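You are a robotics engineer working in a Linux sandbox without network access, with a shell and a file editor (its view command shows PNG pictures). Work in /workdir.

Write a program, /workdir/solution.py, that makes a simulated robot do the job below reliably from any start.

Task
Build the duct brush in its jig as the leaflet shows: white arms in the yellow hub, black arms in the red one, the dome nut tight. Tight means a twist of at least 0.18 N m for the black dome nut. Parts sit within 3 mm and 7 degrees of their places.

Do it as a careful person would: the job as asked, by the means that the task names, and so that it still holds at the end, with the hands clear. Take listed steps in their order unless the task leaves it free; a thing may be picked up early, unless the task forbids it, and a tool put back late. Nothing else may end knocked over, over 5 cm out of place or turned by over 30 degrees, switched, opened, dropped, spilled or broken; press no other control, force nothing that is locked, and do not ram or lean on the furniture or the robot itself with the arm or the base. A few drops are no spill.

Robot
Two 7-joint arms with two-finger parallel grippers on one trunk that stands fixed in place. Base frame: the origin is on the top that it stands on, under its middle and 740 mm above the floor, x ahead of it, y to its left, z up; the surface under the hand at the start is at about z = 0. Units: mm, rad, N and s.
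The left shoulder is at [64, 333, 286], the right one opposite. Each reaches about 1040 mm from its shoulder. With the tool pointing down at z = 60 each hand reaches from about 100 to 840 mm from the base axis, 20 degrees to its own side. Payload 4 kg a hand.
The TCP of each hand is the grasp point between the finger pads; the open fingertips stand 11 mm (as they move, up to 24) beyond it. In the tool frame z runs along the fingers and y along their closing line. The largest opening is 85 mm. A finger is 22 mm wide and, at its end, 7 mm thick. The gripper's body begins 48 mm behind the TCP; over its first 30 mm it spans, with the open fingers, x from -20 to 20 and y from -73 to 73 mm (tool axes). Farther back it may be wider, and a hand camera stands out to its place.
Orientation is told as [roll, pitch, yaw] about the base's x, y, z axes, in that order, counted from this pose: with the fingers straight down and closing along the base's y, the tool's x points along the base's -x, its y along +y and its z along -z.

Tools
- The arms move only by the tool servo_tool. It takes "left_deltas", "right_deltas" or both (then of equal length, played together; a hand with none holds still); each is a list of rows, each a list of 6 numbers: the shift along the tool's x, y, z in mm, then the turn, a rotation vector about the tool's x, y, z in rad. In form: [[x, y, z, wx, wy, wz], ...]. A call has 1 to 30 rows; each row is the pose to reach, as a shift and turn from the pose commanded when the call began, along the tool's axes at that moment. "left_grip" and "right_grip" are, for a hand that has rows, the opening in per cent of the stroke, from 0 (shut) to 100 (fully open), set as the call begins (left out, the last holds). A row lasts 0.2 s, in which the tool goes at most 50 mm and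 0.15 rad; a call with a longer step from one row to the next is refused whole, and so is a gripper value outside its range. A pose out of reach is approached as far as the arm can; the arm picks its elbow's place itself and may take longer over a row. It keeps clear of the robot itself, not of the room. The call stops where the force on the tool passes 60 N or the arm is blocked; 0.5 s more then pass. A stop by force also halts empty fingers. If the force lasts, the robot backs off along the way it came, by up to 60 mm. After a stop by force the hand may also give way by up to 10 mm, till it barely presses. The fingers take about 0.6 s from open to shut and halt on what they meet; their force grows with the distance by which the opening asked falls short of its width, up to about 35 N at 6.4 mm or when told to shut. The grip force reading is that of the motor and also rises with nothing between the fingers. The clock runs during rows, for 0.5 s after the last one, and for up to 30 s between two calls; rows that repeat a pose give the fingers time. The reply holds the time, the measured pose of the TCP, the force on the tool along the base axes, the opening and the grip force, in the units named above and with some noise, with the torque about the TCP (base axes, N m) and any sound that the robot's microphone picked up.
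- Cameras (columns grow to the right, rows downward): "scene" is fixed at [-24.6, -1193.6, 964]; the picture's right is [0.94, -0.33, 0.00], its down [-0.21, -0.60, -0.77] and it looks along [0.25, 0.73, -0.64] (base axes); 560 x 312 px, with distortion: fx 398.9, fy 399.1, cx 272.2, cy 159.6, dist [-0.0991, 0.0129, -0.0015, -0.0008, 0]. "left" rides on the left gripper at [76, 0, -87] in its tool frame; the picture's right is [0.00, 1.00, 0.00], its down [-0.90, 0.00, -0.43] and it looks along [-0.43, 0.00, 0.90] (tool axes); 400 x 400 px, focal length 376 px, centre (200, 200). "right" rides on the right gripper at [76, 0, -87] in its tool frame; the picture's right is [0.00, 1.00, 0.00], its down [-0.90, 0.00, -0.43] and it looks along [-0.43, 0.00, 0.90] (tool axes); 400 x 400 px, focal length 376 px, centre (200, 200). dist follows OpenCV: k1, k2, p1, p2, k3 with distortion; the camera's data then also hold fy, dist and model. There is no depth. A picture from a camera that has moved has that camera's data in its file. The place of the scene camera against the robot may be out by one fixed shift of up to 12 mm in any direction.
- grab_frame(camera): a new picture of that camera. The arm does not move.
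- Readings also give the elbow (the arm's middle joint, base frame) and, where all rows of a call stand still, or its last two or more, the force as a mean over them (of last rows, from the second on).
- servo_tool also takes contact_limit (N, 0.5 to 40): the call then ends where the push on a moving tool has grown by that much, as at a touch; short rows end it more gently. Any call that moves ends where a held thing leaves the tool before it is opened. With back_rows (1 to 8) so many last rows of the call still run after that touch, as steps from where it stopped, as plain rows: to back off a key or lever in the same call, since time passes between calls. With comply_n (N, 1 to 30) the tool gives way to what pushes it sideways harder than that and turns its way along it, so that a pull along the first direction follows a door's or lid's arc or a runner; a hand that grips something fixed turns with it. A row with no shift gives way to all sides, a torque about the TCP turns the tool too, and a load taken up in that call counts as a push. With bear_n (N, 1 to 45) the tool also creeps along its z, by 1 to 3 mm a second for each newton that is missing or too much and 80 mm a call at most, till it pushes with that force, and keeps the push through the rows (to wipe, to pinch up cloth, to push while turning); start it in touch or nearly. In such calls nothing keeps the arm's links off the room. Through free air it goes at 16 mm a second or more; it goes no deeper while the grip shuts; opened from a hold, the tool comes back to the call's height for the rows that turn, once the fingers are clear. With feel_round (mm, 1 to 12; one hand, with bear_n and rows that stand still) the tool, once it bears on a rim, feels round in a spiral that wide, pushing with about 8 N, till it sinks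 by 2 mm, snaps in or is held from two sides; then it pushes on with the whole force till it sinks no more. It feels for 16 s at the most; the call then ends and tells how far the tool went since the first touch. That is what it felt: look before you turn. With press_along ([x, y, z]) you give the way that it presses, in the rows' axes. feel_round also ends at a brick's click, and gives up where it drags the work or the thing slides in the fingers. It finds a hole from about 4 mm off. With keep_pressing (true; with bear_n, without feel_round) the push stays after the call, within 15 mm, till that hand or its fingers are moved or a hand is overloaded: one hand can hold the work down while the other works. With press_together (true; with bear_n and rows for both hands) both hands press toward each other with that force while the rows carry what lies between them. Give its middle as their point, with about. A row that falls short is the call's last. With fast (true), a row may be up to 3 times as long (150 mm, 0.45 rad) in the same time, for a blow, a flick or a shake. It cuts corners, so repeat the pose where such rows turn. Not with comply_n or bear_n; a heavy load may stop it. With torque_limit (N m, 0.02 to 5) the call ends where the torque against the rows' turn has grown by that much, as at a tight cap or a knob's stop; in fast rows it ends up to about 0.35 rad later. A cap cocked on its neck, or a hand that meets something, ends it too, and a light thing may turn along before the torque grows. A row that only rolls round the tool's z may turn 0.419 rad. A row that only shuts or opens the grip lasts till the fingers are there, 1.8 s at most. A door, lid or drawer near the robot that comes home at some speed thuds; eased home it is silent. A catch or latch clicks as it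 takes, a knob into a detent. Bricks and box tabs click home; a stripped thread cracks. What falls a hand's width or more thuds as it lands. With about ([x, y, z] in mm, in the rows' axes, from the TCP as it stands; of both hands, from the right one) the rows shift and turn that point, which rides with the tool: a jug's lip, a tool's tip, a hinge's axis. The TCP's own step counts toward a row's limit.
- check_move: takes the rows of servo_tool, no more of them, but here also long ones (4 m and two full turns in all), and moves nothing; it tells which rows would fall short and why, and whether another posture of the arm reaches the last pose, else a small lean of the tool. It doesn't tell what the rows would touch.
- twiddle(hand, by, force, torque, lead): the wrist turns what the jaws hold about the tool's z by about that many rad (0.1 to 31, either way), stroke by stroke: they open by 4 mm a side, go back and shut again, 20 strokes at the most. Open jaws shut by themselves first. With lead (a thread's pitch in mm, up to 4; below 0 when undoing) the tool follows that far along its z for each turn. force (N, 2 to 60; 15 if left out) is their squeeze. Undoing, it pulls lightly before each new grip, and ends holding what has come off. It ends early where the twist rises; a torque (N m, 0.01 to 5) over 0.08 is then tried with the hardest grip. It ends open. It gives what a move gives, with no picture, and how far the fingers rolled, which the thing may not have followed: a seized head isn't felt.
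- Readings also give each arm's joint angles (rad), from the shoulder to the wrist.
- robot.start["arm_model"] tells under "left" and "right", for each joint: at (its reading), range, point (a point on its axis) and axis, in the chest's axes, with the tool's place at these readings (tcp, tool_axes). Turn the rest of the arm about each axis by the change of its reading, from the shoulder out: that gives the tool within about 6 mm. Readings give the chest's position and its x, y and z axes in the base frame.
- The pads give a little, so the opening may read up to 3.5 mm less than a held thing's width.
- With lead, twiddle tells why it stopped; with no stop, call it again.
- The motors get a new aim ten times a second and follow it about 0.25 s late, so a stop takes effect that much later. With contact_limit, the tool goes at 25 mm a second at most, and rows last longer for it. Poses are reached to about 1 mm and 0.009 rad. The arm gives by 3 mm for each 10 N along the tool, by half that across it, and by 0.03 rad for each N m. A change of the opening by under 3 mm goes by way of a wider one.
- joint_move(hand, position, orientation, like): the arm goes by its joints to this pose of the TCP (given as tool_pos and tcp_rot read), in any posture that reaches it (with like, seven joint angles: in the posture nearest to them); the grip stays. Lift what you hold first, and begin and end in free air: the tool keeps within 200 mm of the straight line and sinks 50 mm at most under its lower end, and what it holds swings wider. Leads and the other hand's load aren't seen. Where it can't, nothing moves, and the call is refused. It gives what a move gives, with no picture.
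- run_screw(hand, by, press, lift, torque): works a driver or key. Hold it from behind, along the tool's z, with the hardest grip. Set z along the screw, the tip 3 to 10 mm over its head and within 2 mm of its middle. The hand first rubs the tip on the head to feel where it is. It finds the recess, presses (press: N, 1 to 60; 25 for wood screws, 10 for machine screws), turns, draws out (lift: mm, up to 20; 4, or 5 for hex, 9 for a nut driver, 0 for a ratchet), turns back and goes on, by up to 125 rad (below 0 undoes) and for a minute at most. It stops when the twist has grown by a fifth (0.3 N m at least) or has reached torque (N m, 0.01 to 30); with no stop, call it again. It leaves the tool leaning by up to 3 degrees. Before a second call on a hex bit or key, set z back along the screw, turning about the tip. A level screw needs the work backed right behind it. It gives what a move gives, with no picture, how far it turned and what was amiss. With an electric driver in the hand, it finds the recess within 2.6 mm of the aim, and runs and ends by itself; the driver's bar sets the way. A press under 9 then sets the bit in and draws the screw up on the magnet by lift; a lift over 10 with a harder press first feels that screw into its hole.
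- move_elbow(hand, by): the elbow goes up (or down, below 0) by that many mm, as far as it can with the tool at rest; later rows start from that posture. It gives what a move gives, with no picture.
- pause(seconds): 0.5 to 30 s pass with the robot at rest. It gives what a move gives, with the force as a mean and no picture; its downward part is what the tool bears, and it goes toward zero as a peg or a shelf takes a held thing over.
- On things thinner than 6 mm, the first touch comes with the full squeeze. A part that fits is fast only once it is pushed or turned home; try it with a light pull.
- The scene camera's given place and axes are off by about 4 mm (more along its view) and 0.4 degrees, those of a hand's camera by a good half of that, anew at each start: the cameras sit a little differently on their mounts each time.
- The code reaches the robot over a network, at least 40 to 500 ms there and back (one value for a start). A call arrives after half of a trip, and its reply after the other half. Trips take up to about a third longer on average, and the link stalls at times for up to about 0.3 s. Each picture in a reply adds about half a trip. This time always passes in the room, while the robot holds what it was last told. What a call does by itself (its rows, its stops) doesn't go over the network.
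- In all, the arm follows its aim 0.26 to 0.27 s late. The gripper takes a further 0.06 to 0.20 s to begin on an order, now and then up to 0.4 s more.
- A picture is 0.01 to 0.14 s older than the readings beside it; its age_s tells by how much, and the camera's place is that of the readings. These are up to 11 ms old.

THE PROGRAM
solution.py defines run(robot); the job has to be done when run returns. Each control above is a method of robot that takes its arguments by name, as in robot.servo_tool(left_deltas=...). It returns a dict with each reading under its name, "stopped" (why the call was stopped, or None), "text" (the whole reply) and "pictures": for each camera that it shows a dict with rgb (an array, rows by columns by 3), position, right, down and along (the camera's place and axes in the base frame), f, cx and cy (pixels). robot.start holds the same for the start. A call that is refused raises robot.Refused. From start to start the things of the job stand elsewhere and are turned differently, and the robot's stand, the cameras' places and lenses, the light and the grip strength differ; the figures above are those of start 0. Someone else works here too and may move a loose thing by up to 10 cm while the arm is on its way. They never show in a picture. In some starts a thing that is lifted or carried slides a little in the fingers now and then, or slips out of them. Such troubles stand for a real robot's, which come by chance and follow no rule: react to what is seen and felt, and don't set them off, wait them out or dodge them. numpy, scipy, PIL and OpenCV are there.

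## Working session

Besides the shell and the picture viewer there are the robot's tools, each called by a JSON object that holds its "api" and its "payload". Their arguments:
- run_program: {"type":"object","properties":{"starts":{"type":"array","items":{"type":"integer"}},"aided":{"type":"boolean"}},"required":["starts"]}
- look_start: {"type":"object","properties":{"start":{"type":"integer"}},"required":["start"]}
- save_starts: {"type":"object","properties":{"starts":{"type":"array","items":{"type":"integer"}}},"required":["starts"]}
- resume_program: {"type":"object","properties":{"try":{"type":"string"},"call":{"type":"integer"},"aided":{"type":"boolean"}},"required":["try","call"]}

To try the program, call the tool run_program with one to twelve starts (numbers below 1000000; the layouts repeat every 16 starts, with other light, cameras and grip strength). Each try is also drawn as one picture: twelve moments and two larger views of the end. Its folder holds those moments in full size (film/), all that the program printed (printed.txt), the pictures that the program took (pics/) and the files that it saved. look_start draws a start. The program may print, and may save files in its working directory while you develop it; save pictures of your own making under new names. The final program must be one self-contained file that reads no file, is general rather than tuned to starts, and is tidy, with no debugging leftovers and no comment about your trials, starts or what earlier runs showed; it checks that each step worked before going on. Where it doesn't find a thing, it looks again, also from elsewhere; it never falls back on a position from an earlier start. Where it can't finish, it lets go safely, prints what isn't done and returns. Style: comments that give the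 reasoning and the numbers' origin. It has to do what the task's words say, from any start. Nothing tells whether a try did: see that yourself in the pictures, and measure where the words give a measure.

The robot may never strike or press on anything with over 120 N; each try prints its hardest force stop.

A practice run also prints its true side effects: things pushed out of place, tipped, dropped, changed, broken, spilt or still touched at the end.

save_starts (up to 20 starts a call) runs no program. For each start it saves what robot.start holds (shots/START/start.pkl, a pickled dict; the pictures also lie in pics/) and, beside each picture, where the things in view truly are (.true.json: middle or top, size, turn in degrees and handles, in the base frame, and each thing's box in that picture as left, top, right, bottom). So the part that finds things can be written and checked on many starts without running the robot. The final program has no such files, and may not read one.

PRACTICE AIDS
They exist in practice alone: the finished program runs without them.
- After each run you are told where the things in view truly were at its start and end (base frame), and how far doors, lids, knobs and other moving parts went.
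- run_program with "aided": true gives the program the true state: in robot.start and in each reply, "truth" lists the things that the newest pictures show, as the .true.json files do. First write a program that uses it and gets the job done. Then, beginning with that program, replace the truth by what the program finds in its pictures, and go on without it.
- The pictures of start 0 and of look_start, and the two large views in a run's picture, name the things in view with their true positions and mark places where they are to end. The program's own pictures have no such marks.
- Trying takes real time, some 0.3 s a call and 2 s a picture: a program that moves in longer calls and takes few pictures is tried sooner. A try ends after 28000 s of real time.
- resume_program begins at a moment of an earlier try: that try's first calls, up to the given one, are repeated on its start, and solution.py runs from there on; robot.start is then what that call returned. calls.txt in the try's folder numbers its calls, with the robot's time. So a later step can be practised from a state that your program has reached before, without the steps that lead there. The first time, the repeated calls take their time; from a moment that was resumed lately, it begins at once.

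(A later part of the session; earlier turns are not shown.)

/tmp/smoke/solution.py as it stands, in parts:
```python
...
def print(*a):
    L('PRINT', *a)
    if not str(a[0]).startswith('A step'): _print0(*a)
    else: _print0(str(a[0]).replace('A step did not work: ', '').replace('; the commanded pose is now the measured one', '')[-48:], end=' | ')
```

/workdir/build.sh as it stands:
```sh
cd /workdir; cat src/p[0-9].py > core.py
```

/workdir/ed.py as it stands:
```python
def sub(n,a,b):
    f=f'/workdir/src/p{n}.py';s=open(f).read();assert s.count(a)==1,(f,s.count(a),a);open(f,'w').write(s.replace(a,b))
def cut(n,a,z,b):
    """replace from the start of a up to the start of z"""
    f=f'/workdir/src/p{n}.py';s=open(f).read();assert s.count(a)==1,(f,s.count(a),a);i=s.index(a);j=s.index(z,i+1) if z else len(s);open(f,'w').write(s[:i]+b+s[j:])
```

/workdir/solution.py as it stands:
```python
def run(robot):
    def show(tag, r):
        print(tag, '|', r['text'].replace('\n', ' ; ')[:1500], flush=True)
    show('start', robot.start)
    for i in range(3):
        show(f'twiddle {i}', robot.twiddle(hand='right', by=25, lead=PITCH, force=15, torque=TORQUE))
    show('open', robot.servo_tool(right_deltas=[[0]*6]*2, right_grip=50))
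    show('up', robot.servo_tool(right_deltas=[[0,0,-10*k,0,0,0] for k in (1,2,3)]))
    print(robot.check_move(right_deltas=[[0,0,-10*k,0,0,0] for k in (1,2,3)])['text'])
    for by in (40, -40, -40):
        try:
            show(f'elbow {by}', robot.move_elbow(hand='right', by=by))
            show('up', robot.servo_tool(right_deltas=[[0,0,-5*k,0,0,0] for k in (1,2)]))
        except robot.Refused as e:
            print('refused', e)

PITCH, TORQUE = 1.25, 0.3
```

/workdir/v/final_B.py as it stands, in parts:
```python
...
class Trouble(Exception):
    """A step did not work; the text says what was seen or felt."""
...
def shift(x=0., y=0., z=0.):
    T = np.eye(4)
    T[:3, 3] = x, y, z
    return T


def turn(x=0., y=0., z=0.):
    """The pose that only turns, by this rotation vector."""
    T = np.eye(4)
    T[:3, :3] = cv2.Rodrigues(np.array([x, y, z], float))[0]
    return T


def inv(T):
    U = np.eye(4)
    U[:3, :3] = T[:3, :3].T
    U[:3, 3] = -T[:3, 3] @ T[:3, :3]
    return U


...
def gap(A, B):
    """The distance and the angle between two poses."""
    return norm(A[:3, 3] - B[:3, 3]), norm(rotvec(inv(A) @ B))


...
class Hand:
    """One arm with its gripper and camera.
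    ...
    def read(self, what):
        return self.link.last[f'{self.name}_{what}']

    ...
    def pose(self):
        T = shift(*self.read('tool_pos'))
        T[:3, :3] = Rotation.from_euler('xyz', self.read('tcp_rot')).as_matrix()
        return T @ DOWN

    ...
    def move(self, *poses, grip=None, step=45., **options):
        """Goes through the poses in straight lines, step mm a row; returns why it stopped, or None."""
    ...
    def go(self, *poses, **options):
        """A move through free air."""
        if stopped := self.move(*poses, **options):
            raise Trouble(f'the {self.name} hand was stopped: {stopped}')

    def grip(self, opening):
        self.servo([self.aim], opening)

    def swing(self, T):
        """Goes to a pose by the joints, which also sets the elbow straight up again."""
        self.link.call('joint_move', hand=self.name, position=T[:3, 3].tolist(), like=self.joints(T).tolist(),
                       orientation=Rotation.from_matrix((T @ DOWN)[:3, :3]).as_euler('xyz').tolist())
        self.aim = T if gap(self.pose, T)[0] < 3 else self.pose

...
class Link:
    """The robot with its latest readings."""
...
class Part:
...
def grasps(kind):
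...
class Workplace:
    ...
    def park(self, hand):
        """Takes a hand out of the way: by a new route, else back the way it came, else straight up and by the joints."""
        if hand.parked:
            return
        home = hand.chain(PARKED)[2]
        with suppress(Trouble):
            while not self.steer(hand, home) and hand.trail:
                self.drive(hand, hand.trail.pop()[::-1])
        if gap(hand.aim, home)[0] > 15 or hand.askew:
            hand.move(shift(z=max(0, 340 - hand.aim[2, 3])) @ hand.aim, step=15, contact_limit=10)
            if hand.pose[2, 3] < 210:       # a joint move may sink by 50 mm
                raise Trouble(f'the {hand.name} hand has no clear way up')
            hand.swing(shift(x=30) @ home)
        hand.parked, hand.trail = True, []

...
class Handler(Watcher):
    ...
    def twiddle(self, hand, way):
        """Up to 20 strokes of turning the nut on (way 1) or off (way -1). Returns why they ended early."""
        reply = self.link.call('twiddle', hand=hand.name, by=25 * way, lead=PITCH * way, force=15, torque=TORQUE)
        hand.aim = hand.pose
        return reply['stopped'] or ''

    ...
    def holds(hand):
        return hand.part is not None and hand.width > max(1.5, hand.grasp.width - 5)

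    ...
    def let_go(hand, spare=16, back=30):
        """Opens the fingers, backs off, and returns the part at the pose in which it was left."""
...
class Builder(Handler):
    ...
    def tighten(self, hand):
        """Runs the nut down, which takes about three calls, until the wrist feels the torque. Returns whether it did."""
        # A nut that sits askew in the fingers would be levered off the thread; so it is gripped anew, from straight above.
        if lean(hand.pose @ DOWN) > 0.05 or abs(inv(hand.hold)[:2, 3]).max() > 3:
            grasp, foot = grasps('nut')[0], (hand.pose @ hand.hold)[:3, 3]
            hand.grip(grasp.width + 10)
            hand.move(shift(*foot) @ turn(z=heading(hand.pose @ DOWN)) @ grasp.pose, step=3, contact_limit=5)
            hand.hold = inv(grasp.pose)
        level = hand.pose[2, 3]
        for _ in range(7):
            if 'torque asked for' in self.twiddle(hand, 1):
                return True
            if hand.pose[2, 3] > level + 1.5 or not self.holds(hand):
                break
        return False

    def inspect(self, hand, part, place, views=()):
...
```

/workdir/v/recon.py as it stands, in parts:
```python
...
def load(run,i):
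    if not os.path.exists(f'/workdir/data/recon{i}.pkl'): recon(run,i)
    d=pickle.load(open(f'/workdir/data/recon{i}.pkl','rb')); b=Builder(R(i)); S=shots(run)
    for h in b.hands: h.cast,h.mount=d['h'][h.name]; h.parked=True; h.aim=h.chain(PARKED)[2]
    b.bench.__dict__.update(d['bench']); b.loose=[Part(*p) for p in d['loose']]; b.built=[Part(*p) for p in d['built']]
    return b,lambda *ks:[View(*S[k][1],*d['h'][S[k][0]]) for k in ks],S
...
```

```bash
cd /workdir; cp solution.py v/probe112.py; cp v/final_B.py solution.py; ls runs | tail -2; cat runs/030*/printed.txt
```

```text
029_start122
030_start112
start | time: 1509.5 ; left_tool_pos: [460.9, 294.6, 643.3] ; left_tcp_rot: [-0.003, 0.49, 3.042] ; left_ft_force: [0.4, -1.1, 0.3] ; left_ft_torque: [0.0, 0.0, 0.02] ; left_gripper_width: 85.0 ; left_grasp_force: 0.0 ; left_joint angles: [0.115, 0.056, 0.038, 0.78, -0.01, 1.817, 0.017] ; left_elbow: [83.2, 332.0, 705.3] ; right_tool_pos: [253.1, -107.5, 156.5] ; right_tcp_rot: [0.005, 0.008, -1.926] ; right_ft_force: [-0.6, -0.1, 0.6] ; right_ft_torque: [0.0, -0.04, 0.01] ; right_gripper_width: 31.7 ; right_grasp_force: 40.6 ; right_joint angles: [0.836, 0.194, -0.021, 2.211, 0.009, 0.728, 0.354] ; right_elbow: [121.7, -273.6, 701.4] ; right joints allow a turn about the tool's z of: [5.061, -4.189] ; chest position: [-0.1, 0.1, 285.7] ; chest axes: [[1.0, 0.0, 0.0], [0.0, 1.0, 0.0], [0.0, 0.0, 1.0]] ; stopped in row 5 (right hand): the force on the tool changed by as much as was asked; the commanded pose now lies on the row's line, as far along as the tool got
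twiddle 0 | time: 1570.5 ; left_tool_pos: [460.9, 294.6, 643.3] ; left_tcp_rot: [-0.003, 0.49, 3.042] ; left_ft_force: [0.2, 0.4, 0.2] ; left_mean force: [-0.14, 0.05, -0.03] ; left_ft_torque: [-0.03, 0.03, 0.01] ; left_gripper_width: 85.0 ; left_grasp_force: 0.0 ; left_joint angles: [0.115, 0.056, 0.038, 0.78, -0.01, 1.817, 0.017] ; left_elbow: [83.2, 332.0, 705.3] ; right_tool_pos: [252.0, -106.8, 155.0] ; right_tcp_rot: [-0.003, -0.004, -0.22] ; right_ft_force: [-0.2, 0.5, -0.8] ; right_mean force: [0.19, -0.11, 0.16] ; right_ft_torque: [0.01, -0.01, -0.02] ; right_gripper_width: 47.5 ; right_grasp_force: 0.1 ; right_joint angles: [1.923, 0.843, 1.775, 2.236, -0.867, 1.271, -3.079] ; right_elbow: [-38.9, -27.5, 558.5] ; chest position: [-0.1, 0.1, 285.7] ; chest axes: [[1.0, 0.0, 0.0], [0.0, 1.0, 0.0], [0.0, 0.0, 1.0]] ; fingers rolled: 7.749 ; strokes: 8
twiddle 1 | time: 1602.6 ; left_tool_pos: [460.9, 294.6, 643.3] ; left_tcp_rot: [-0.003, 0.49, 3.042] ; left_ft_force: [0.5, -0.1, -0.2] ; left_ft_torque: [0.01, 0.0, -0.01] ; left_gripper_width: 85.0 ; left_grasp_force: 0.0 ; left_joint angles: [0.115, 0.056, 0.038, 0.78, -0.01, 1.817, 0.017] ; left_elbow: [83.2, 332.0, 705.3] ; right_tool_pos: [252.0, -106.8, 155.0] ; right_tcp_rot: [-0.002, -0.004, -0.218] ; right_ft_force: [0.4, 0.8, -0.8] ; right_ft_torque: [0.01, 0.0, 0.03] ; right_gripper_width: 31.7 ; right_grasp_force: 40.7 ; right_joint angles: [1.923, 0.841, 1.775, 2.238, -0.869, 1.269, -3.077] ; right_elbow: [-38.8, -27.0, 560.0] ; chest position: [-0.1, 0.1, 285.7] ; chest axes: [[1.0, 0.0, 0.0], [0.0, 1.0, 0.0], [0.0, 0.0, 1.0]] ; fingers rolled: 0.035 ; strokes: 5 ; stopped: the arm has no room for the strokes
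twiddle 2 | time: 1635.7 ; left_tool_pos: [460.9, 294.6, 643.3] ; left_tcp_rot: [-0.003, 0.49, 3.042] ; left_ft_force: [-0.3, 0.2, 0.1] ; left_ft_torque: [-0.01, 0.0, 0.03] ; left_gripper_width: 85.0 ; left_grasp_force: 0.0 ; left_joint angles: [0.115, 0.056, 0.038, 0.78, -0.01, 1.817, 0.017] ; left_elbow: [83.2, 332.0, 705.3] ; right_tool_pos: [251.9, -106.8, 155.1] ; right_tcp_rot: [0.0, -0.003, -0.218] ; right_ft_force: [-0.1, 0.3, 0.4] ; right_ft_torque: [0.05, 0.02, 0.06] ; right_gripper_width: 31.7 ; right_grasp_force: 41.1 ; right_joint angles: [1.923, 0.841, 1.775, 2.238, -0.869, 1.269, -3.077] ; right_elbow: [-36.6, -24.9, 561.5] ; chest position: [-0.1, 0.1, 285.7] ; chest axes: [[1.0, 0.0, 0.0], [0.0, 1.0, 0.0], [0.0, 0.0, 1.0]] ; fingers rolled: 0.035 ; strokes: 5 ; stopped: the arm has no room for the strokes
open | time: 1637.0 ; left_tool_pos: [460.9, 294.6, 643.3] ; left_tcp_rot: [-0.003, 0.49, 3.042] ; left_ft_force: [-0.8, 0.9, -0.2] ; left_mean force: [-0.13, -0.31, 0.02] ; left_ft_torque: [0.0, 0.02, 0.03] ; left_gripper_width: 85.0 ; left_grasp_force: 0.1 ; left_joint angles: [0.115, 0.056, 0.038, 0.78, -0.01, 1.817, 0.017] ; left_elbow: [83.2, 332.0, 705.3] ; right_tool_pos: [251.9, -106.8, 155.1] ; right_tcp_rot: [0.0, -0.003, -0.218] ; right_ft_force: [0.0, -0.5, -0.8] ; right_mean force: [0.02, 0.05, 0.19] ; right_ft_torque: [0.01, -0.01, -0.04] ; right_gripper_width: 42.6 ; right_grasp_force: 0.2 ; right_joint angles: [1.923, 0.841, 1.775, 2.238, -0.869, 1.269, -3.077] ; right_elbow: [-36.6, -24.9, 561.5] ; right joints allow a turn about the tool's z of: [0.0, -6.283] ; chest position: [-0.1, 0.1, 285.7] ; chest axes: [[1.0, 0.0, 0.0], [0.0, 1.0, 0.0], [0.0, 0.0, 1.0]]
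up | time: 1637.8 ; left_tool_pos: [460.9, 294.6, 643.3] ; left_tcp_rot: [-0.003, 0.49, 3.042] ; left_ft_force: [-0.4, -0.1, 0.4] ; left_ft_torque: [0.0, 0.03, 0.01] ; left_gripper_width: 85.0 ; left_grasp_force: 0.1 ; left_joint angles: [0.115, 0.056, 0.038, 0.78, -0.01, 1.817, 0.017] ; left_elbow: [83.2, 332.0, 705.3] ; right_tool_pos: [251.9, -106.8, 155.1] ; right_tcp_rot: [0.0, -0.003, -0.218] ; right_ft_force: [0.0, 0.7, 1.0] ; right_ft_torque: [0.0, 0.01, -0.01] ; right_gripper_width: 42.6 ; right_grasp_force: 0.0 ; right_joint angles: [1.923, 0.841, 1.775, 2.238, -0.869, 1.269, -3.077] ; right_elbow: [-36.6, -24.9, 561.5] ; right hand out of reach, approached as far as the arm can: row 1 (row 1: the arm would meet the robot's body; short by 10.0 mm and 0.0 rad) ; right joints allow a turn about the tool's z of: [0.0, -6.283] ; chest position: [-0.1, 0.1, 285.7] ; chest axes: [[1.0, 0.0, 0.0], [0.0, 1.0, 0.0], [0.0, 0.0, 1.0]]
right hand would fall short: row 1, 2, 3 (row 1: the arm would meet the robot's body; short by 10.0 mm and 0.0 rad; another posture of the arm reaches the last pose)
elbow 40 | time: 1638.8 ; left_tool_pos: [460.9, 294.6, 643.3] ; left_tcp_rot: [-0.003, 0.49, 3.042] ; left_ft_force: [0.0, -0.3, 0.2] ; left_ft_torque: [-0.03, 0.03, -0.01] ; left_gripper_width: 85.0 ; left_grasp_force: 0.0 ; left_joint angles: [0.115, 0.056, 0.038, 0.78, -0.01, 1.817, 0.017] ; left_elbow: [83.2, 332.0, 705.3] ; right_tool_pos: [251.9, -106.8, 155.1] ; right_tcp_rot: [0.0, -0.003, -0.218] ; right_ft_force: [0.7, 0.2, -0.2] ; right_ft_torque: [0.02, 0.01, -0.01] ; right_gripper_width: 42.6 ; right_grasp_force: 0.0 ; right_joint angles: [1.923, 0.841, 1.775, 2.238, -0.869, 1.269, -3.077] ; right_elbow: [-36.6, -24.9, 561.5] ; right hand out of reach, approached as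 far as the arm can: row 1 ; chest position: [-0.1, 0.1, 285.7] ; chest axes: [[1.0, 0.0, 0.0], [0.0, 1.0, 0.0], [0.0, 0.0, 1.0]]
up | time: 1639.7 ; left_tool_pos: [460.9, 294.6, 643.3] ; left_tcp_rot: [-0.003, 0.49, 3.042] ; left_ft_force: [-0.8, -0.3, -0.2] ; left_ft_torque: [0.02, 0.02, -0.01] ; left_gripper_width: 85.0 ; left_grasp_force: 0.0 ; left_joint angles: [0.115, 0.056, 0.038, 0.78, -0.01, 1.817, 0.017] ; left_elbow: [83.2, 332.0, 705.3] ; right_tool_pos: [251.9, -106.8, 155.1] ; right_tcp_rot: [0.0, -0.003, -0.218] ; right_ft_force: [0.8, -0.1, -0.4] ; right_ft_torque: [0.0, -0.01, 0.01] ; right_gripper_width: 42.6 ; right_grasp_force: 0.1 ; right_joint angles: [1.923, 0.841, 1.775, 2.238, -0.869, 1.269, -3.077] ; right_elbow: [-36.6, -24.9, 561.5] ; right hand out of reach, approached as far as the arm can: row 1 (row 1: the arm would meet the robot's body; short by 5.0 mm and 0.0 rad) ; right joints allow a turn about the tool's z of: [0.0, -6.283] ; chest position: [-0.1, 0.1, 285.7] ; chest axes: [[1.0, 0.0, 0.0], [0.0, 1.0, 0.0], [0.0, 0.0, 1.0]]
elbow -40 | time: 1640.6 ; left_tool_pos: [460.9, 294.6, 643.3] ; left_tcp_rot: [-0.003, 0.49, 3.042] ; left_ft_force: [-0.3, 0.1, 0.7] ; left_ft_torque: [-0.03, 0.02, -0.03] ; left_gripper_width: 85.0 ; left_grasp_force: 0.1 ; left_joint angles: [0.115, 0.056, 0.038, 0.78, -0.01, 1.817, 0.017] ; left_elbow: [83.2, 332.0, 705.3] ; right_tool_pos: [251.9, -106.8, 155.1] ; right_tcp_rot: [0.0, -0.003, -0.218] ; right_ft_force: [-0.7, -0.2, -0.3] ; right_ft_torque: [0.02, -0.01, 0.0] ; right_gripper_width: 42.6 ; right_grasp_force: 0.0 ; right_joint angles: [1.923, 0.841, 1.775, 2.238, -0.869, 1.269, -3.077] ; right_elbow: [-36.6, -24.9, 561.5] ; right hand out of reach, approached as far as the arm can: row 1 ;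 chest position: [-0.1, 0.1, 285.7] ; chest axes: [[1.0, 0.0, 0.0], [0.0, 1.0, 0.0], [0.0, 0.0, 1.0]]
up | time: 1641.5 ; left_tool_pos: [460.9, 294.6, 643.3] ; left_tcp_rot: [-0.003, 0.49, 3.042] ; left_ft_force: [-0.9, 0.0, -0.4] ; left_ft_torque: [0.0, -0.03, -0.01] ; left_gripper_width: 85.0 ; left_grasp_force: 0.1 ; left_joint angles: [0.115, 0.056, 0.038, 0.78, -0.01, 1.817, 0.017] ; left_elbow: [83.2, 332.0, 705.3] ; right_tool_pos: [251.9, -106.8, 155.1] ; right_tcp_rot: [0.0, -0.003, -0.218] ; right_ft_force: [-0.3, 0.1, 0.5] ; right_ft_torque: [-0.03, -0.04, -0.02] ; right_gripper_width: 42.6 ; right_grasp_force: 0.0 ; right_joint angles: [1.923, 0.841, 1.775, 2.238, -0.869, 1.269, -3.077] ; right_elbow: [-36.6, -24.9, 561.5] ; right hand out of reach, approached as far as the arm can: row 1 (row 1: the arm would meet the robot's body; short by 5.0 mm and 0.0 rad) ; right joints allow a turn about the tool's z of: [0.0, -6.283] ; chest position: [-0.1, 0.1, 285.7] ; chest axes: [[1.0, 0.0, 0.0], [0.0, 1.0, 0.0], [0.0, 0.0, 1.0]]
elbow -40 | time: 1642.4 ; left_tool_pos: [460.9, 294.6, 643.3] ; left_tcp_rot: [-0.003, 0.49, 3.042] ; left_ft_force: [0.1, -0.7, -0.2] ; left_ft_torque: [-0.03, 0.0, 0.0] ; left_gripper_width: 85.0 ; left_grasp_force: 0.1 ; left_joint angles: [0.115, 0.056, 0.038, 0.78, -0.01, 1.817, 0.017] ; left_elbow: [83.2, 332.0, 705.3] ; right_tool_pos: [251.9, -106.8, 155.1] ; right_tcp_rot: [0.0, -0.003, -0.218] ; right_ft_force: [-0.1, -0.7, 0.4] ; right_ft_torque: [-0.02, -0.02, 0.02] ; right_gripper_width: 42.6 ; right_grasp_force: 0.1 ; right_joint angles: [1.923, 0.841, 1.775, 2.238, -0.869, 1.269, -3.077] ; right_elbow: [-36.6, -24.9, 561.5] ; right hand out of reach, approached as far as the arm can: row 1 ; chest position: [-0.1, 0.1,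 285.7] ; chest axes: [[1.0, 0.0, 0.0], [0.0, 1.0, 0.0], [0.0, 0.0, 1.0]]
up | time: 1643.2 ; left_tool_pos: [460.9, 294.6, 643.3] ; left_tcp_rot: [-0.003, 0.49, 3.042] ; left_ft_force: [-0.2, 0.0, -0.3] ; left_ft_torque: [-0.01, -0.01, 0.07] ; left_gripper_width: 85.0 ; left_grasp_force: 0.0 ; left_joint angles: [0.115, 0.056, 0.038, 0.78, -0.01, 1.817, 0.017] ; left_elbow: [83.2, 332.0, 705.3] ; right_tool_pos: [251.9, -106.8, 155.1] ; right_tcp_rot: [0.0, -0.003, -0.218] ; right_ft_force: [-0.3, -0.3, -0.1] ; right_ft_torque: [0.01, 0.02, 0.0] ; right_gripper_width: 42.6 ; right_grasp_force: 0.0 ; right_joint angles: [1.923, 0.841, 1.775, 2.238, -0.869, 1.269, -3.077] ; right_elbow: [-36.6, -24.9, 561.5] ; right hand out of reach, approached as far as the arm can: row 1 (row 1: the arm would meet the robot's body; short by 5.0 mm and 0.0 rad) ; right joints allow a turn about the tool's z of: [0.0, -6.283] ; chest position: [-0.1, 0.1, 285.7] ; chest axes: [[1.0, 0.0, 0.0], [0.0, 1.0, 0.0], [0.0, 0.0, 1.0]]
```

```bash
cd /workdir; cmp solution.py v/final_B.py && echo "solution.py is the tested version"; cmp solution.py runs/029_start110/solution.py && echo "same as last batch"
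```

```text
solution.py is the tested version
same as last batch
```

```bash
cd /workdir; cp -r src v/src_bak8; python - <<'E'
from ed import *
import glob
n=[int(f[-4]) for f in sorted(glob.glob('src/p?.py')) if 'def swing(self, T):' in open(f).read()][0]
sub(n,'''    def swing(self, T):''','''    def rise(self, z):
        """Goes straight up to this height. An elbow that has come up against the trunk is first freed by rolling the hand."""
        up = shift(z=max(0, z - self.aim[2, 3]))
        ways = ([self.aim @ turn(z=roll / 2), self.aim @ turn(z=roll), up @ self.aim @ turn(z=roll)]
                for roll in (0, -1, 1, -2, 2, -3, 3))
        self.move(*next(filter(self.can_follow, ways), [up @ self.aim]), step=15, contact_limit=10)
        if self.pose[2, 3] < 210:       # a joint move from here may sink by 50 mm
            raise Trouble(f'the {self.name} hand has no clear way up')

    def swing(self, T):''')
sub(5,'''            hand.move(shift(z=max(0, 340 - hand.aim[2, 3])) @ hand.aim, step=15, contact_limit=10)
            if hand.pose[2, 3] < 210:       # a joint move may sink by 50 mm
                raise Trouble(f'the {hand.name} hand has no clear way up')
''','''            hand.rise(340)
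''')
sub(7,'''        level = hand.pose[2, 3]
        for _ in range(7):
            if 'torque asked for' in self.twiddle(hand, 1):
                return True
            if hand.pose[2, 3] > level + 1.5 or not self.holds(hand):
                break
        return False
''','''        first = hand.pose
        for _ in range(14):
            stopped = self.twiddle(hand, 1)
            if 'torque asked for' in stopped:
                return True
            if hand.pose[2, 3] > first[2, 3] + 1.5 or not self.holds(hand):
                break
            # Each stroke may shift the elbow, until it is at the trunk; the arm is then set straight above the nut.
            if 'no room' in stopped:
                T = shift(*hand.pose[:3, 3] - first[:3, 3]) @ first
                hand.grip(hand.grasp.width + 16)
                hand.rise(300)
                hand.swing(shift(z=300 - T[2, 3]) @ T)
                hand.go(shift(z=35) @ T, step=20)
                hand.move(T, step=4, contact_limit=5)
        return False
''')
E
sh build.sh; diff core.py v/final_B.py | head -70; sed -n '/^class Link/,/^class [A-KM-Z]/p' core.py | head -40; grep -n "def __init__(self, robot)" -A12 core.py | head -60; cat dev.sh; ls shots | head -30
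cp core.py solution.py; cat >> solution.py <<'E'


def run(robot):
    import pickle
    robot.start.setdefault('arm_model', pickle.loads(MODEL))
    b = Builder.__new__(Builder)
    b.link = Link(robot)
    call = b.link.call
    def logged(name, **kw):
        r = call(name, **kw)
        if name == 'check_move':
            print(name, r['text'][:160], flush=True)
        else:
            print(name, r.get('right_tool_pos'), r.get('right_tcp_rot'), r.get('right_joint angles'), r.get('right_gripper_width'),
                  r.get('right_ft_force'), r.get('fingers rolled'), r.get('stopped'), flush=True)
        return r
    b.link.call = logged
    hand = Hand(b.link, 'right')
    hand.grasp = grasps('nut')[0]
    hand.hold = inv(hand.grasp.pose)
    hand.part = Part('nut', hand.pose @ hand.hold)
    T = hand.pose
    print('tight', b.tighten(hand))
    b.let_go(hand, spare=9)
    if gap(hand.aim, T)[1] > 0.2:
        hand.move(shift(z=30) @ T)
    hand.rise(340)
E
python - <<'E'
import pickle,glob
f=sorted(glob.glob('shots/*/start.pkl'))[0]
m=pickle.load(open(f,'rb'))['arm_model']
open('solution.py','a').write(f'\nMODEL = {pickle.dumps(m)!r}\n')
E
python -c "import solution"; cp solution.py v/probe112b.py
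```

```text
235,243d234
<     def rise(self, z):
<         """Goes straight up to this height. An elbow that has come up against the trunk is first freed by rolling the hand."""
<         up = shift(z=max(0, z - self.aim[2, 3]))
<         ways = ([self.aim @ turn(z=roll / 2), self.aim @ turn(z=roll), up @ self.aim @ turn(z=roll)]
<                 for roll in (0, -1, 1, -2, 2, -3, 3))
<         self.move(*next(filter(self.can_follow, ways), [up @ self.aim]), step=15, contact_limit=10)
<         if self.pose[2, 3] < 210:       # a joint move from here may sink by 50 mm
<             raise Trouble(f'the {self.name} hand has no clear way up')
< 
1348c1339,1341
<             hand.rise(340)
---
>             hand.move(shift(z=max(0, 340 - hand.aim[2, 3])) @ hand.aim, step=15, contact_limit=10)
>             if hand.pose[2, 3] < 210:       # a joint move may sink by 50 mm
>                 raise Trouble(f'the {hand.name} hand has no clear way up')
2092,2095c2085,2087
<         first = hand.pose
<         for _ in range(14):
<             stopped = self.twiddle(hand, 1)
<             if 'torque asked for' in stopped:
---
>         level = hand.pose[2, 3]
>         for _ in range(7):
>             if 'torque asked for' in self.twiddle(hand, 1):
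2097c2089
<             if hand.pose[2, 3] > first[2, 3] + 1.5 or not self.holds(hand):
---
>             if hand.pose[2, 3] > level + 1.5 or not self.holds(hand):
2099,2106d2090
<             # Each stroke may shift the elbow, until it is at the trunk; the arm is then set straight above the nut.
<             if 'no room' in stopped:
<                 T = shift(*hand.pose[:3, 3] - first[:3, 3]) @ first
<                 hand.grip(hand.grasp.width + 16)
<                 hand.rise(300)
<                 hand.swing(shift(z=300 - T[2, 3]) @ T)
<                 hand.go(shift(z=35) @ T, step=20)
<                 hand.move(T, step=4, contact_limit=5)
class Link:
    """The robot with its latest readings."""

    def __init__(self, robot):
        self.robot, self.last = robot, robot.start

    def call(self, tool, **arguments):
        try:
            reply = getattr(self.robot, tool)(**arguments)
        except self.robot.Refused as refusal:
            raise Trouble(f'{tool} was refused: {refusal}') from None
        self.last = {**self.last, **reply}
        return self.last


# ---------------------------------------------------------------- shapes
# All sizes were measured from close pictures. Every shape is a list of convex pieces, each
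# given by its corners. A part's frame lies in the middle of its foot, with z up as it is built in.

def ring(radius, *heights, n=48):
    a = np.arange(n) * 2 * PI / n
    return np.vstack([np.c_[radius * np.cos(a), radius * np.sin(a), np.full(n, z)] for z in heights])


def hexagon(*heights, across=12.):
    """The arbor's section, with one flat facing x."""
    return apply(turn(z=PI / 6), ring(across / np.sqrt(3), *heights, n=6))


def box(xs, ys, zs):
    return np.array([[x, y, z] for x in xs for y in ys for z in zs], float)


def fingertip(opening):
    """How far the fingertips stand beyond the TCP (felt on the table)."""
    return np.interp(opening, [0, 12, 30, 42, 60, 85], [24, 24.5, 23.7, 22.1, 18.5, 11])


def finger_pieces(opening):
    """Pad, finger, knuckle and linkage of both sides, in the tool's frame."""
257:    def __init__(self, robot):
258-        self.robot, self.last = robot, robot.start
259-
260-    def call(self, tool, **arguments):
261-        try:
262-            reply = getattr(self.robot, tool)(**arguments)
263-        except self.robot.Refused as refusal:
264-            raise Trouble(f'{tool} was refused: {refusal}') from None
265-        self.last = {**self.last, **reply}
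266-        return self.last
267-
268-
269-# ---------------------------------------------------------------- shapes
--
1284:    def __init__(self, robot):
1285-        self.link = Link(robot)
1286-        self.hands = [Hand(self.link, name) for name in ('left', 'right')]
1287-        self.bench = Bench([hand.shoulder for hand in self.hands])
1288-        self.loose, self.built = [], []
1289-
1290-    def other(self, hand):
1291-        return self.hands[hand is self.hands[0]]
1292-
1293-    def room(self, without=(), extra=()):
1294-        return Room(self.bench, [piece for part in self.loose + self.built if part not in without
1295-                                 for piece in part.solids()] + list(extra))
1296-
--
1896:    def __init__(self, robot):
1897-        super().__init__(robot)
1898-        self.listed = 0                 # so many loose parts should be known; with fewer, one has been lost sight of
1899-        self.work_in_doubt = False
1900-        self.setbacks = 0
1901-
1902-    def find(self, kind):
1903-        return next(part for part in self.built if part.kind == kind)
1904-
1905-    def places(self, kind):
1906-        """Where the next part of a kind may go, as (the part it rests on, its pose in that one's frame)."""
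1907-        if kind not in ARMS:
1908-            below, rise = RESTS[kind]
cd /workdir; sh build.sh; cat core.py src/tail.py > solution.py; python -m py_compile solution.py
0
1
10
103
106
11
12
13
14
15
2
3
4
5
6
7
8
9
```

{"api": "resume_program", "payload": {"try": "029_start112", "call": 733}}

```text
start 112: the program ran to its end; ended at 1796 s after 9 calls; force stops 0; side effects: none; picture: runs/031_start112/film.png
truly, at the start (base frame, mm): round jig middle [253.0, -107.0, 21.0], turned -106.0 degrees; hexagon arbor middle [388.0, 143.0, 67.0], turned -100.0 degrees; white brush arm middle [278.0, 127.0, 24.0], turned -67.0 degrees; white brush arm middle [416.0, -54.0, 15.0], turned -102.0 degrees; white brush arm middle [242.0, 16.0, 16.0], turned -177.0 degrees; white brush arm middle [526.0, 212.0, 15.0], turned 64.0 degrees; white brush arm middle [467.0, 114.0, 18.0], turned -160.0 degrees; red hub middle [154.0, -474.0, 20.0], turned 46.0 degrees; black brush arm middle [327.0, -232.0, 15.0], turned -18.0 degrees; black brush arm middle [250.0, -335.0, 24.0], turned -90.0 degrees; black brush arm middle [323.0, -342.0, 24.0], turned 94.0 degrees; black brush arm middle [167.0, -342.0, 24.0], turned 114.0 degrees; black brush arm middle [382.0, -335.0, 24.0], turned -90.0 degrees; black brush arm middle [426.0, -335.0, 24.0], turned -90.0 degrees; grey cover disc middle [394.0, -499.0, 18.0], turned -122.0 degrees; black dome nut middle [343.0, 294.0, 26.0], turned -82.0 degrees
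truly, at the end (base frame, mm): round jig middle [253.0, -107.0, 21.0], turned -106.0 degrees; yellow hub middle [253.0, -107.0, 61.0], turned -168.0 degrees; white brush arm middle [277.0, -35.0, 66.0], turned 71.0 degrees; white brush arm middle [327.0, -92.0, 66.0], turned 11.0 degrees; white brush arm middle [304.0, -163.0, 66.0], turned -48.0 degrees; white brush arm middle [179.0, -122.0, 66.0], turned -169.0 degrees; white brush arm middle [229.0, -179.0, 66.0], turned -108.0 degrees; white brush arm middle [202.0, -51.0, 66.0], turned 132.0 degrees; red hub middle [253.0, -107.0, 90.0], turned 129.0 degrees; black brush arm middle [266.0, -182.0, 94.0], turned -79.0 degrees; black brush arm middle [182.0, -81.0, 94.0], turned 160.0 degrees; black brush arm middle [312.0, -59.0, 94.0], turned 39.0 degrees; black brush arm middle [240.0, -32.0, 94.0], turned 99.0 degrees; black brush arm middle [194.0, -155.0, 94.0], turned -141.0 degrees; black brush arm middle [324.0, -134.0, 94.0], turned -21.0 degrees; grey cover disc middle [253.0, -109.0, 112.0], turned -53.0 degrees
twiddle [253.1, -107.0, 153.3] [0.0, -0.014, 1.038] [1.792, 1.203, 2.058, 2.246, -0.993, 1.686, -1.522] 47.5 [-0.2, 0.5, -0.8] 10.891 None
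twiddle [252.7, -108.4, 151.9] [0.012, -0.003, -0.168] [1.929, 0.749, 1.7, 2.255, -0.84, 1.162, -3.081] 47.5 [0.0, -0.3, -0.3] 6.44 None
twiddle [253.1, -107.4, 150.0] [-0.006, 0.004, -1.878] [1.286, 0.222, 0.524, 2.231, -0.176, 0.726, 0.623] 45.7 [0.4, 0.7, -0.7] 11.153 None
twiddle [252.9, -106.9, 147.8] [-0.002, -0.009, 1.815] [1.696, 0.319, 1.061, 2.248, -0.412, 0.773, -1.682] 45.8 [-0.3, 0.1, 0.7] 9.669 the twist at the wrist rose to the torque asked for
tight True
servo_tool [252.9, -107.0, 147.8] [-0.002, -0.009, 1.815] [1.696, 0.319, 1.061, 2.248, -0.412, 0.773, -1.682] 40.7 [0.5, -0.7, -0.4] 9.669 None
servo_tool [253.7, -106.3, 177.9] [-0.002, -0.009, 1.815] [1.787, 0.243, 1.129, 2.194, -0.3, 0.86, -1.798] 40.7 [0.1, -0.7, -0.3] 9.669 None
servo_tool [253.1, -107.1, 187.9] [0.003, 0.009, -1.921] [1.379, 0.134, 0.592, 2.169, -0.099, 0.855, 0.494] 40.7 [-0.1, 0.0, 0.1] 9.669 None
check_move every row is in reach
servo_tool [252.9, -107.8, 338.5] [0.003, 0.009, -1.923] [1.398, -0.065, 0.513, 1.812, 0.033, 1.377, 0.326] 40.7 [-0.6, 0.6, 0.4] 9.669 None
```

```bash
cd /workdir; cp v/final_B.py solution.py; cut -c1-260 $(ls -d runs/* | tail -1)/printed.txt
```

```text
twiddle [253.1, -107.0, 153.3] [0.0, -0.014, 1.038] [1.792, 1.203, 2.058, 2.246, -0.993, 1.686, -1.522] 47.5 [-0.2, 0.5, -0.8] 10.891 None
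twiddle [252.7, -108.4, 151.9] [0.012, -0.003, -0.168] [1.929, 0.749, 1.7, 2.255, -0.84, 1.162, -3.081] 47.5 [0.0, -0.3, -0.3] 6.44 None
twiddle [253.1, -107.4, 150.0] [-0.006, 0.004, -1.878] [1.286, 0.222, 0.524, 2.231, -0.176, 0.726, 0.623] 45.7 [0.4, 0.7, -0.7] 11.153 None
twiddle [252.9, -106.9, 147.8] [-0.002, -0.009, 1.815] [1.696, 0.319, 1.061, 2.248, -0.412, 0.773, -1.682] 45.8 [-0.3, 0.1, 0.7] 9.669 the twist at the wrist rose to the torque asked for
tight True
servo_tool [252.9, -107.0, 147.8] [-0.002, -0.009, 1.815] [1.696, 0.319, 1.061, 2.248, -0.412, 0.773, -1.682] 40.7 [0.5, -0.7, -0.4] 9.669 None
servo_tool [253.7, -106.3, 177.9] [-0.002, -0.009, 1.815] [1.787, 0.243, 1.129, 2.194, -0.3, 0.86, -1.798] 40.7 [0.1, -0.7, -0.3] 9.669 None
servo_tool [253.1, -107.1, 187.9] [0.003, 0.009, -1.921] [1.379, 0.134, 0.592, 2.169, -0.099, 0.855, 0.494] 40.7 [-0.1, 0.0, 0.1] 9.669 None
check_move every row is in reach
servo_tool [252.9, -107.8, 338.5] [0.003, 0.009, -1.923] [1.398, -0.065, 0.513, 1.812, 0.033, 1.377, 0.326] 40.7 [-0.6, 0.6, 0.4] 9.669 None
```

```bash
cd /workdir; python - <<'E'
import pickle,glob
m=pickle.load(open(sorted(glob.glob('shots/*/start.pkl'))[0],'rb'))['arm_model']
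test=open('core.py').read()+'''

def test(robot, wedged, model):
    import pickle
    robot.start.setdefault('arm_model', pickle.loads(model))
    b = Builder.__new__(Builder)
    b.link = Link(robot)
    call = b.link.call
    def show(name, r):
        print(name, r.get('right_tool_pos'), r.get('right_tcp_rot'), r.get('right_joint angles'), r.get('right_gripper_width'),
              r.get('right_ft_force'), r.get('fingers rolled'), r.get('stopped'), flush=True)
    def logged(name, **kw):
        r = call(name, **kw)
        print(name, r['text'][:160], flush=True) if name == 'check_move' else show(name, r)
        return r
    b.link.call = logged
    show('first', wedged)
    hand = Hand(b.link, 'right')
    hand.grasp = grasps('nut')[0]
    hand.hold = inv(hand.grasp.pose)
    hand.part = Part('nut', hand.pose @ hand.hold)
    real, count = b.twiddle, []
    def twiddle(hand, way):
        count.append(1)
        if len(count) == 1:
            b.link.last = {**b.link.last, **wedged}
            hand.aim = hand.pose
            return 'no room'
        if len(count) == 2:
            return real(hand, way)
        raise Trouble('end of the test')
    b.twiddle = twiddle
    try:
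        b.tighten(hand)
    except Trouble as t:
        print(t)
'''
compile(test,'t','exec')
open('solution.py','w').write(f'''def run(robot):
    wedged = robot.twiddle(hand='right', by=25, lead=1.25, force=15, torque=0.3)
    import sys, types
    m = sys.modules['m'] = types.ModuleType('m')
    exec(SRC, m.__dict__)
    m.test(robot, wedged, MODEL)

SRC = {test!r}
MODEL = {pickle.dumps(m)!r}
''')
import solution,types,sys
mm=sys.modules['m']=types.ModuleType('m'); exec(solution.SRC,mm.__dict__); print('ok')
E
```

```text
ok
```

{"api": "resume_program", "payload": {"try": "029_start112", "call": 733}}

```text
start 112: the program ran to its end; ended at 1665 s after 9 calls; force stops 0; side effects: none; picture: runs/032_start112/film.png
truly, at the start (base frame, mm): round jig middle [253.0, -107.0, 21.0], turned -106.0 degrees; hexagon arbor middle [388.0, 143.0, 67.0], turned -100.0 degrees; white brush arm middle [278.0, 127.0, 24.0], turned -67.0 degrees; white brush arm middle [416.0, -54.0, 15.0], turned -102.0 degrees; white brush arm middle [242.0, 16.0, 16.0], turned -177.0 degrees; white brush arm middle [526.0, 212.0, 15.0], turned 64.0 degrees; white brush arm middle [467.0, 114.0, 18.0], turned -160.0 degrees; red hub middle [154.0, -474.0, 20.0], turned 46.0 degrees; black brush arm middle [327.0, -232.0, 15.0], turned -18.0 degrees; black brush arm middle [250.0, -335.0, 24.0], turned -90.0 degrees; black brush arm middle [323.0, -342.0, 24.0], turned 94.0 degrees; black brush arm middle [167.0, -342.0, 24.0], turned 114.0 degrees; black brush arm middle [382.0, -335.0, 24.0], turned -90.0 degrees; black brush arm middle [426.0, -335.0, 24.0], turned -90.0 degrees; grey cover disc middle [394.0, -499.0, 18.0], turned -122.0 degrees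; black dome nut middle [343.0, 294.0, 26.0], turned -82.0 degrees
truly, at the end (base frame, mm): round jig middle [253.0, -107.0, 21.0], turned -106.0 degrees; yellow hub middle [253.0, -107.0, 61.0], turned -168.0 degrees; white brush arm middle [277.0, -35.0, 66.0], turned 71.0 degrees; white brush arm middle [327.0, -93.0, 66.0], turned 11.0 degrees; white brush arm middle [304.0, -163.0, 66.0], turned -48.0 degrees; white brush arm middle [178.0, -122.0, 66.0], turned -169.0 degrees; white brush arm middle [229.0, -179.0, 66.0], turned -108.0 degrees; white brush arm middle [202.0, -51.0, 66.0], turned 132.0 degrees; red hub middle [253.0, -107.0, 90.0], turned 129.0 degrees; black brush arm middle [265.0, -182.0, 94.0], turned -80.0 degrees; black brush arm middle [182.0, -80.0, 94.0], turned 160.0 degrees; black brush arm middle [312.0, -59.0, 94.0], turned 40.0 degrees; black brush arm middle [241.0, -32.0, 94.0], turned 99.0 degrees; black brush arm middle [194.0, -155.0, 94.0], turned -141.0 degrees; black brush arm middle [324.0, -134.0, 94.0], turned -22.0 degrees; grey cover disc middle [252.0, -108.0, 112.0], turned -53.0 degrees
first [252.0, -106.8, 155.0] [-0.003, -0.004, -0.22] [1.923, 0.843, 1.775, 2.236, -0.867, 1.271, -3.079] 47.5 [-0.2, 0.5, -0.8] 7.749 None
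servo_tool [252.0, -106.8, 155.0] [-0.003, -0.004, -0.22] [1.923, 0.843, 1.775, 2.236, -0.867, 1.271, -3.079] 47.5 [0.0, 0.1, 0.6] 7.749 None
check_move right hand would fall short: row 3 (row 3: the arm would meet the robot's body; short by 144.0 mm and 0.0 rad; another posture of the arm reaches the last pose)
check_move every row is in reach
servo_tool [251.8, -106.3, 299.2] [-0.003, 0.0, 0.777] [2.183, 0.567, 2.002, 1.925, -0.51, 1.485, -2.433] 47.5 [0.7, -0.2, -0.8] 7.749 None
joint_move [251.2, -107.1, 299.9] [0.003, 0.01, -1.925] [1.1, -0.028, 0.237, 1.911, 0.007, 1.246, 0.351] 47.5 [0.1, 0.7, 0.3] 7.749 None
servo_tool [252.0, -107.7, 189.0] [0.003, 0.007, -1.927] [1.056, 0.122, 0.225, 2.161, -0.035, 0.853, 0.405] 47.5 [-0.2, 0.1, -0.8] 7.749 None
servo_tool [251.9, -106.4, 155.6] [0.003, 0.009, -1.927] [1.042, 0.192, 0.213, 2.22, -0.061, 0.726, 0.428] 47.5 [0.5, -0.7, -0.4] 7.749 None
twiddle [252.3, -107.6, 153.3] [0.0, -0.009, 0.173] [1.911, 0.478, 1.428, 2.246, -0.613, 0.909, -3.068] 47.8 [-0.2, -0.7, -0.1] 16.755 None
end of the test
```

```bash
cd /workdir; cp v/final_B.py solution.py; cut -c1-260 $(ls -d runs/* | tail -1)/printed.txt
```

```text
first [252.0, -106.8, 155.0] [-0.003, -0.004, -0.22] [1.923, 0.843, 1.775, 2.236, -0.867, 1.271, -3.079] 47.5 [-0.2, 0.5, -0.8] 7.749 None
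servo_tool [252.0, -106.8, 155.0] [-0.003, -0.004, -0.22] [1.923, 0.843, 1.775, 2.236, -0.867, 1.271, -3.079] 47.5 [0.0, 0.1, 0.6] 7.749 None
check_move right hand would fall short: row 3 (row 3: the arm would meet the robot's body; short by 144.0 mm and 0.0 rad; another posture of the arm reaches the last pose)
check_move every row is in reach
servo_tool [251.8, -106.3, 299.2] [-0.003, 0.0, 0.777] [2.183, 0.567, 2.002, 1.925, -0.51, 1.485, -2.433] 47.5 [0.7, -0.2, -0.8] 7.749 None
joint_move [251.2, -107.1, 299.9] [0.003, 0.01, -1.925] [1.1, -0.028, 0.237, 1.911, 0.007, 1.246, 0.351] 47.5 [0.1, 0.7, 0.3] 7.749 None
servo_tool [252.0, -107.7, 189.0] [0.003, 0.007, -1.927] [1.056, 0.122, 0.225, 2.161, -0.035, 0.853, 0.405] 47.5 [-0.2, 0.1, -0.8] 7.749 None
servo_tool [251.9, -106.4, 155.6] [0.003, 0.009, -1.927] [1.042, 0.192, 0.213, 2.22, -0.061, 0.726, 0.428] 47.5 [0.5, -0.7, -0.4] 7.749 None
twiddle [252.3, -107.6, 153.3] [0.0, -0.009, 0.173] [1.911, 0.478, 1.428, 2.246, -0.613, 0.909, -3.068] 47.8 [-0.2, -0.7, -0.1] 16.755 None
end of the test
```

```bash
cd /workdir; cp core.py solution.py; cp core.py v/final_C.py; python -c "import solution; print(solution.run)"; python -m pyflakes solution.py 2>&1 | head -5; grep -n "open(\|pickle\|truth" solution.py; diff solution.py v/final_B.py | grep -c '^[<>]'; tail -10 solution.py
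```

```text
<function run at 0x7f5a56215e40>
python3.13: No module named pyflakes
30


def run(robot):
    builder = Builder(robot)
    try:
        builder.build()
        print('The brush is built and its nut is tight.')
    except Trouble as trouble:
        print(f'Not done, as {trouble}: ' + ', '.join(NAMES[kind] for kind in builder.to_do))
    builder.withdraw()
```

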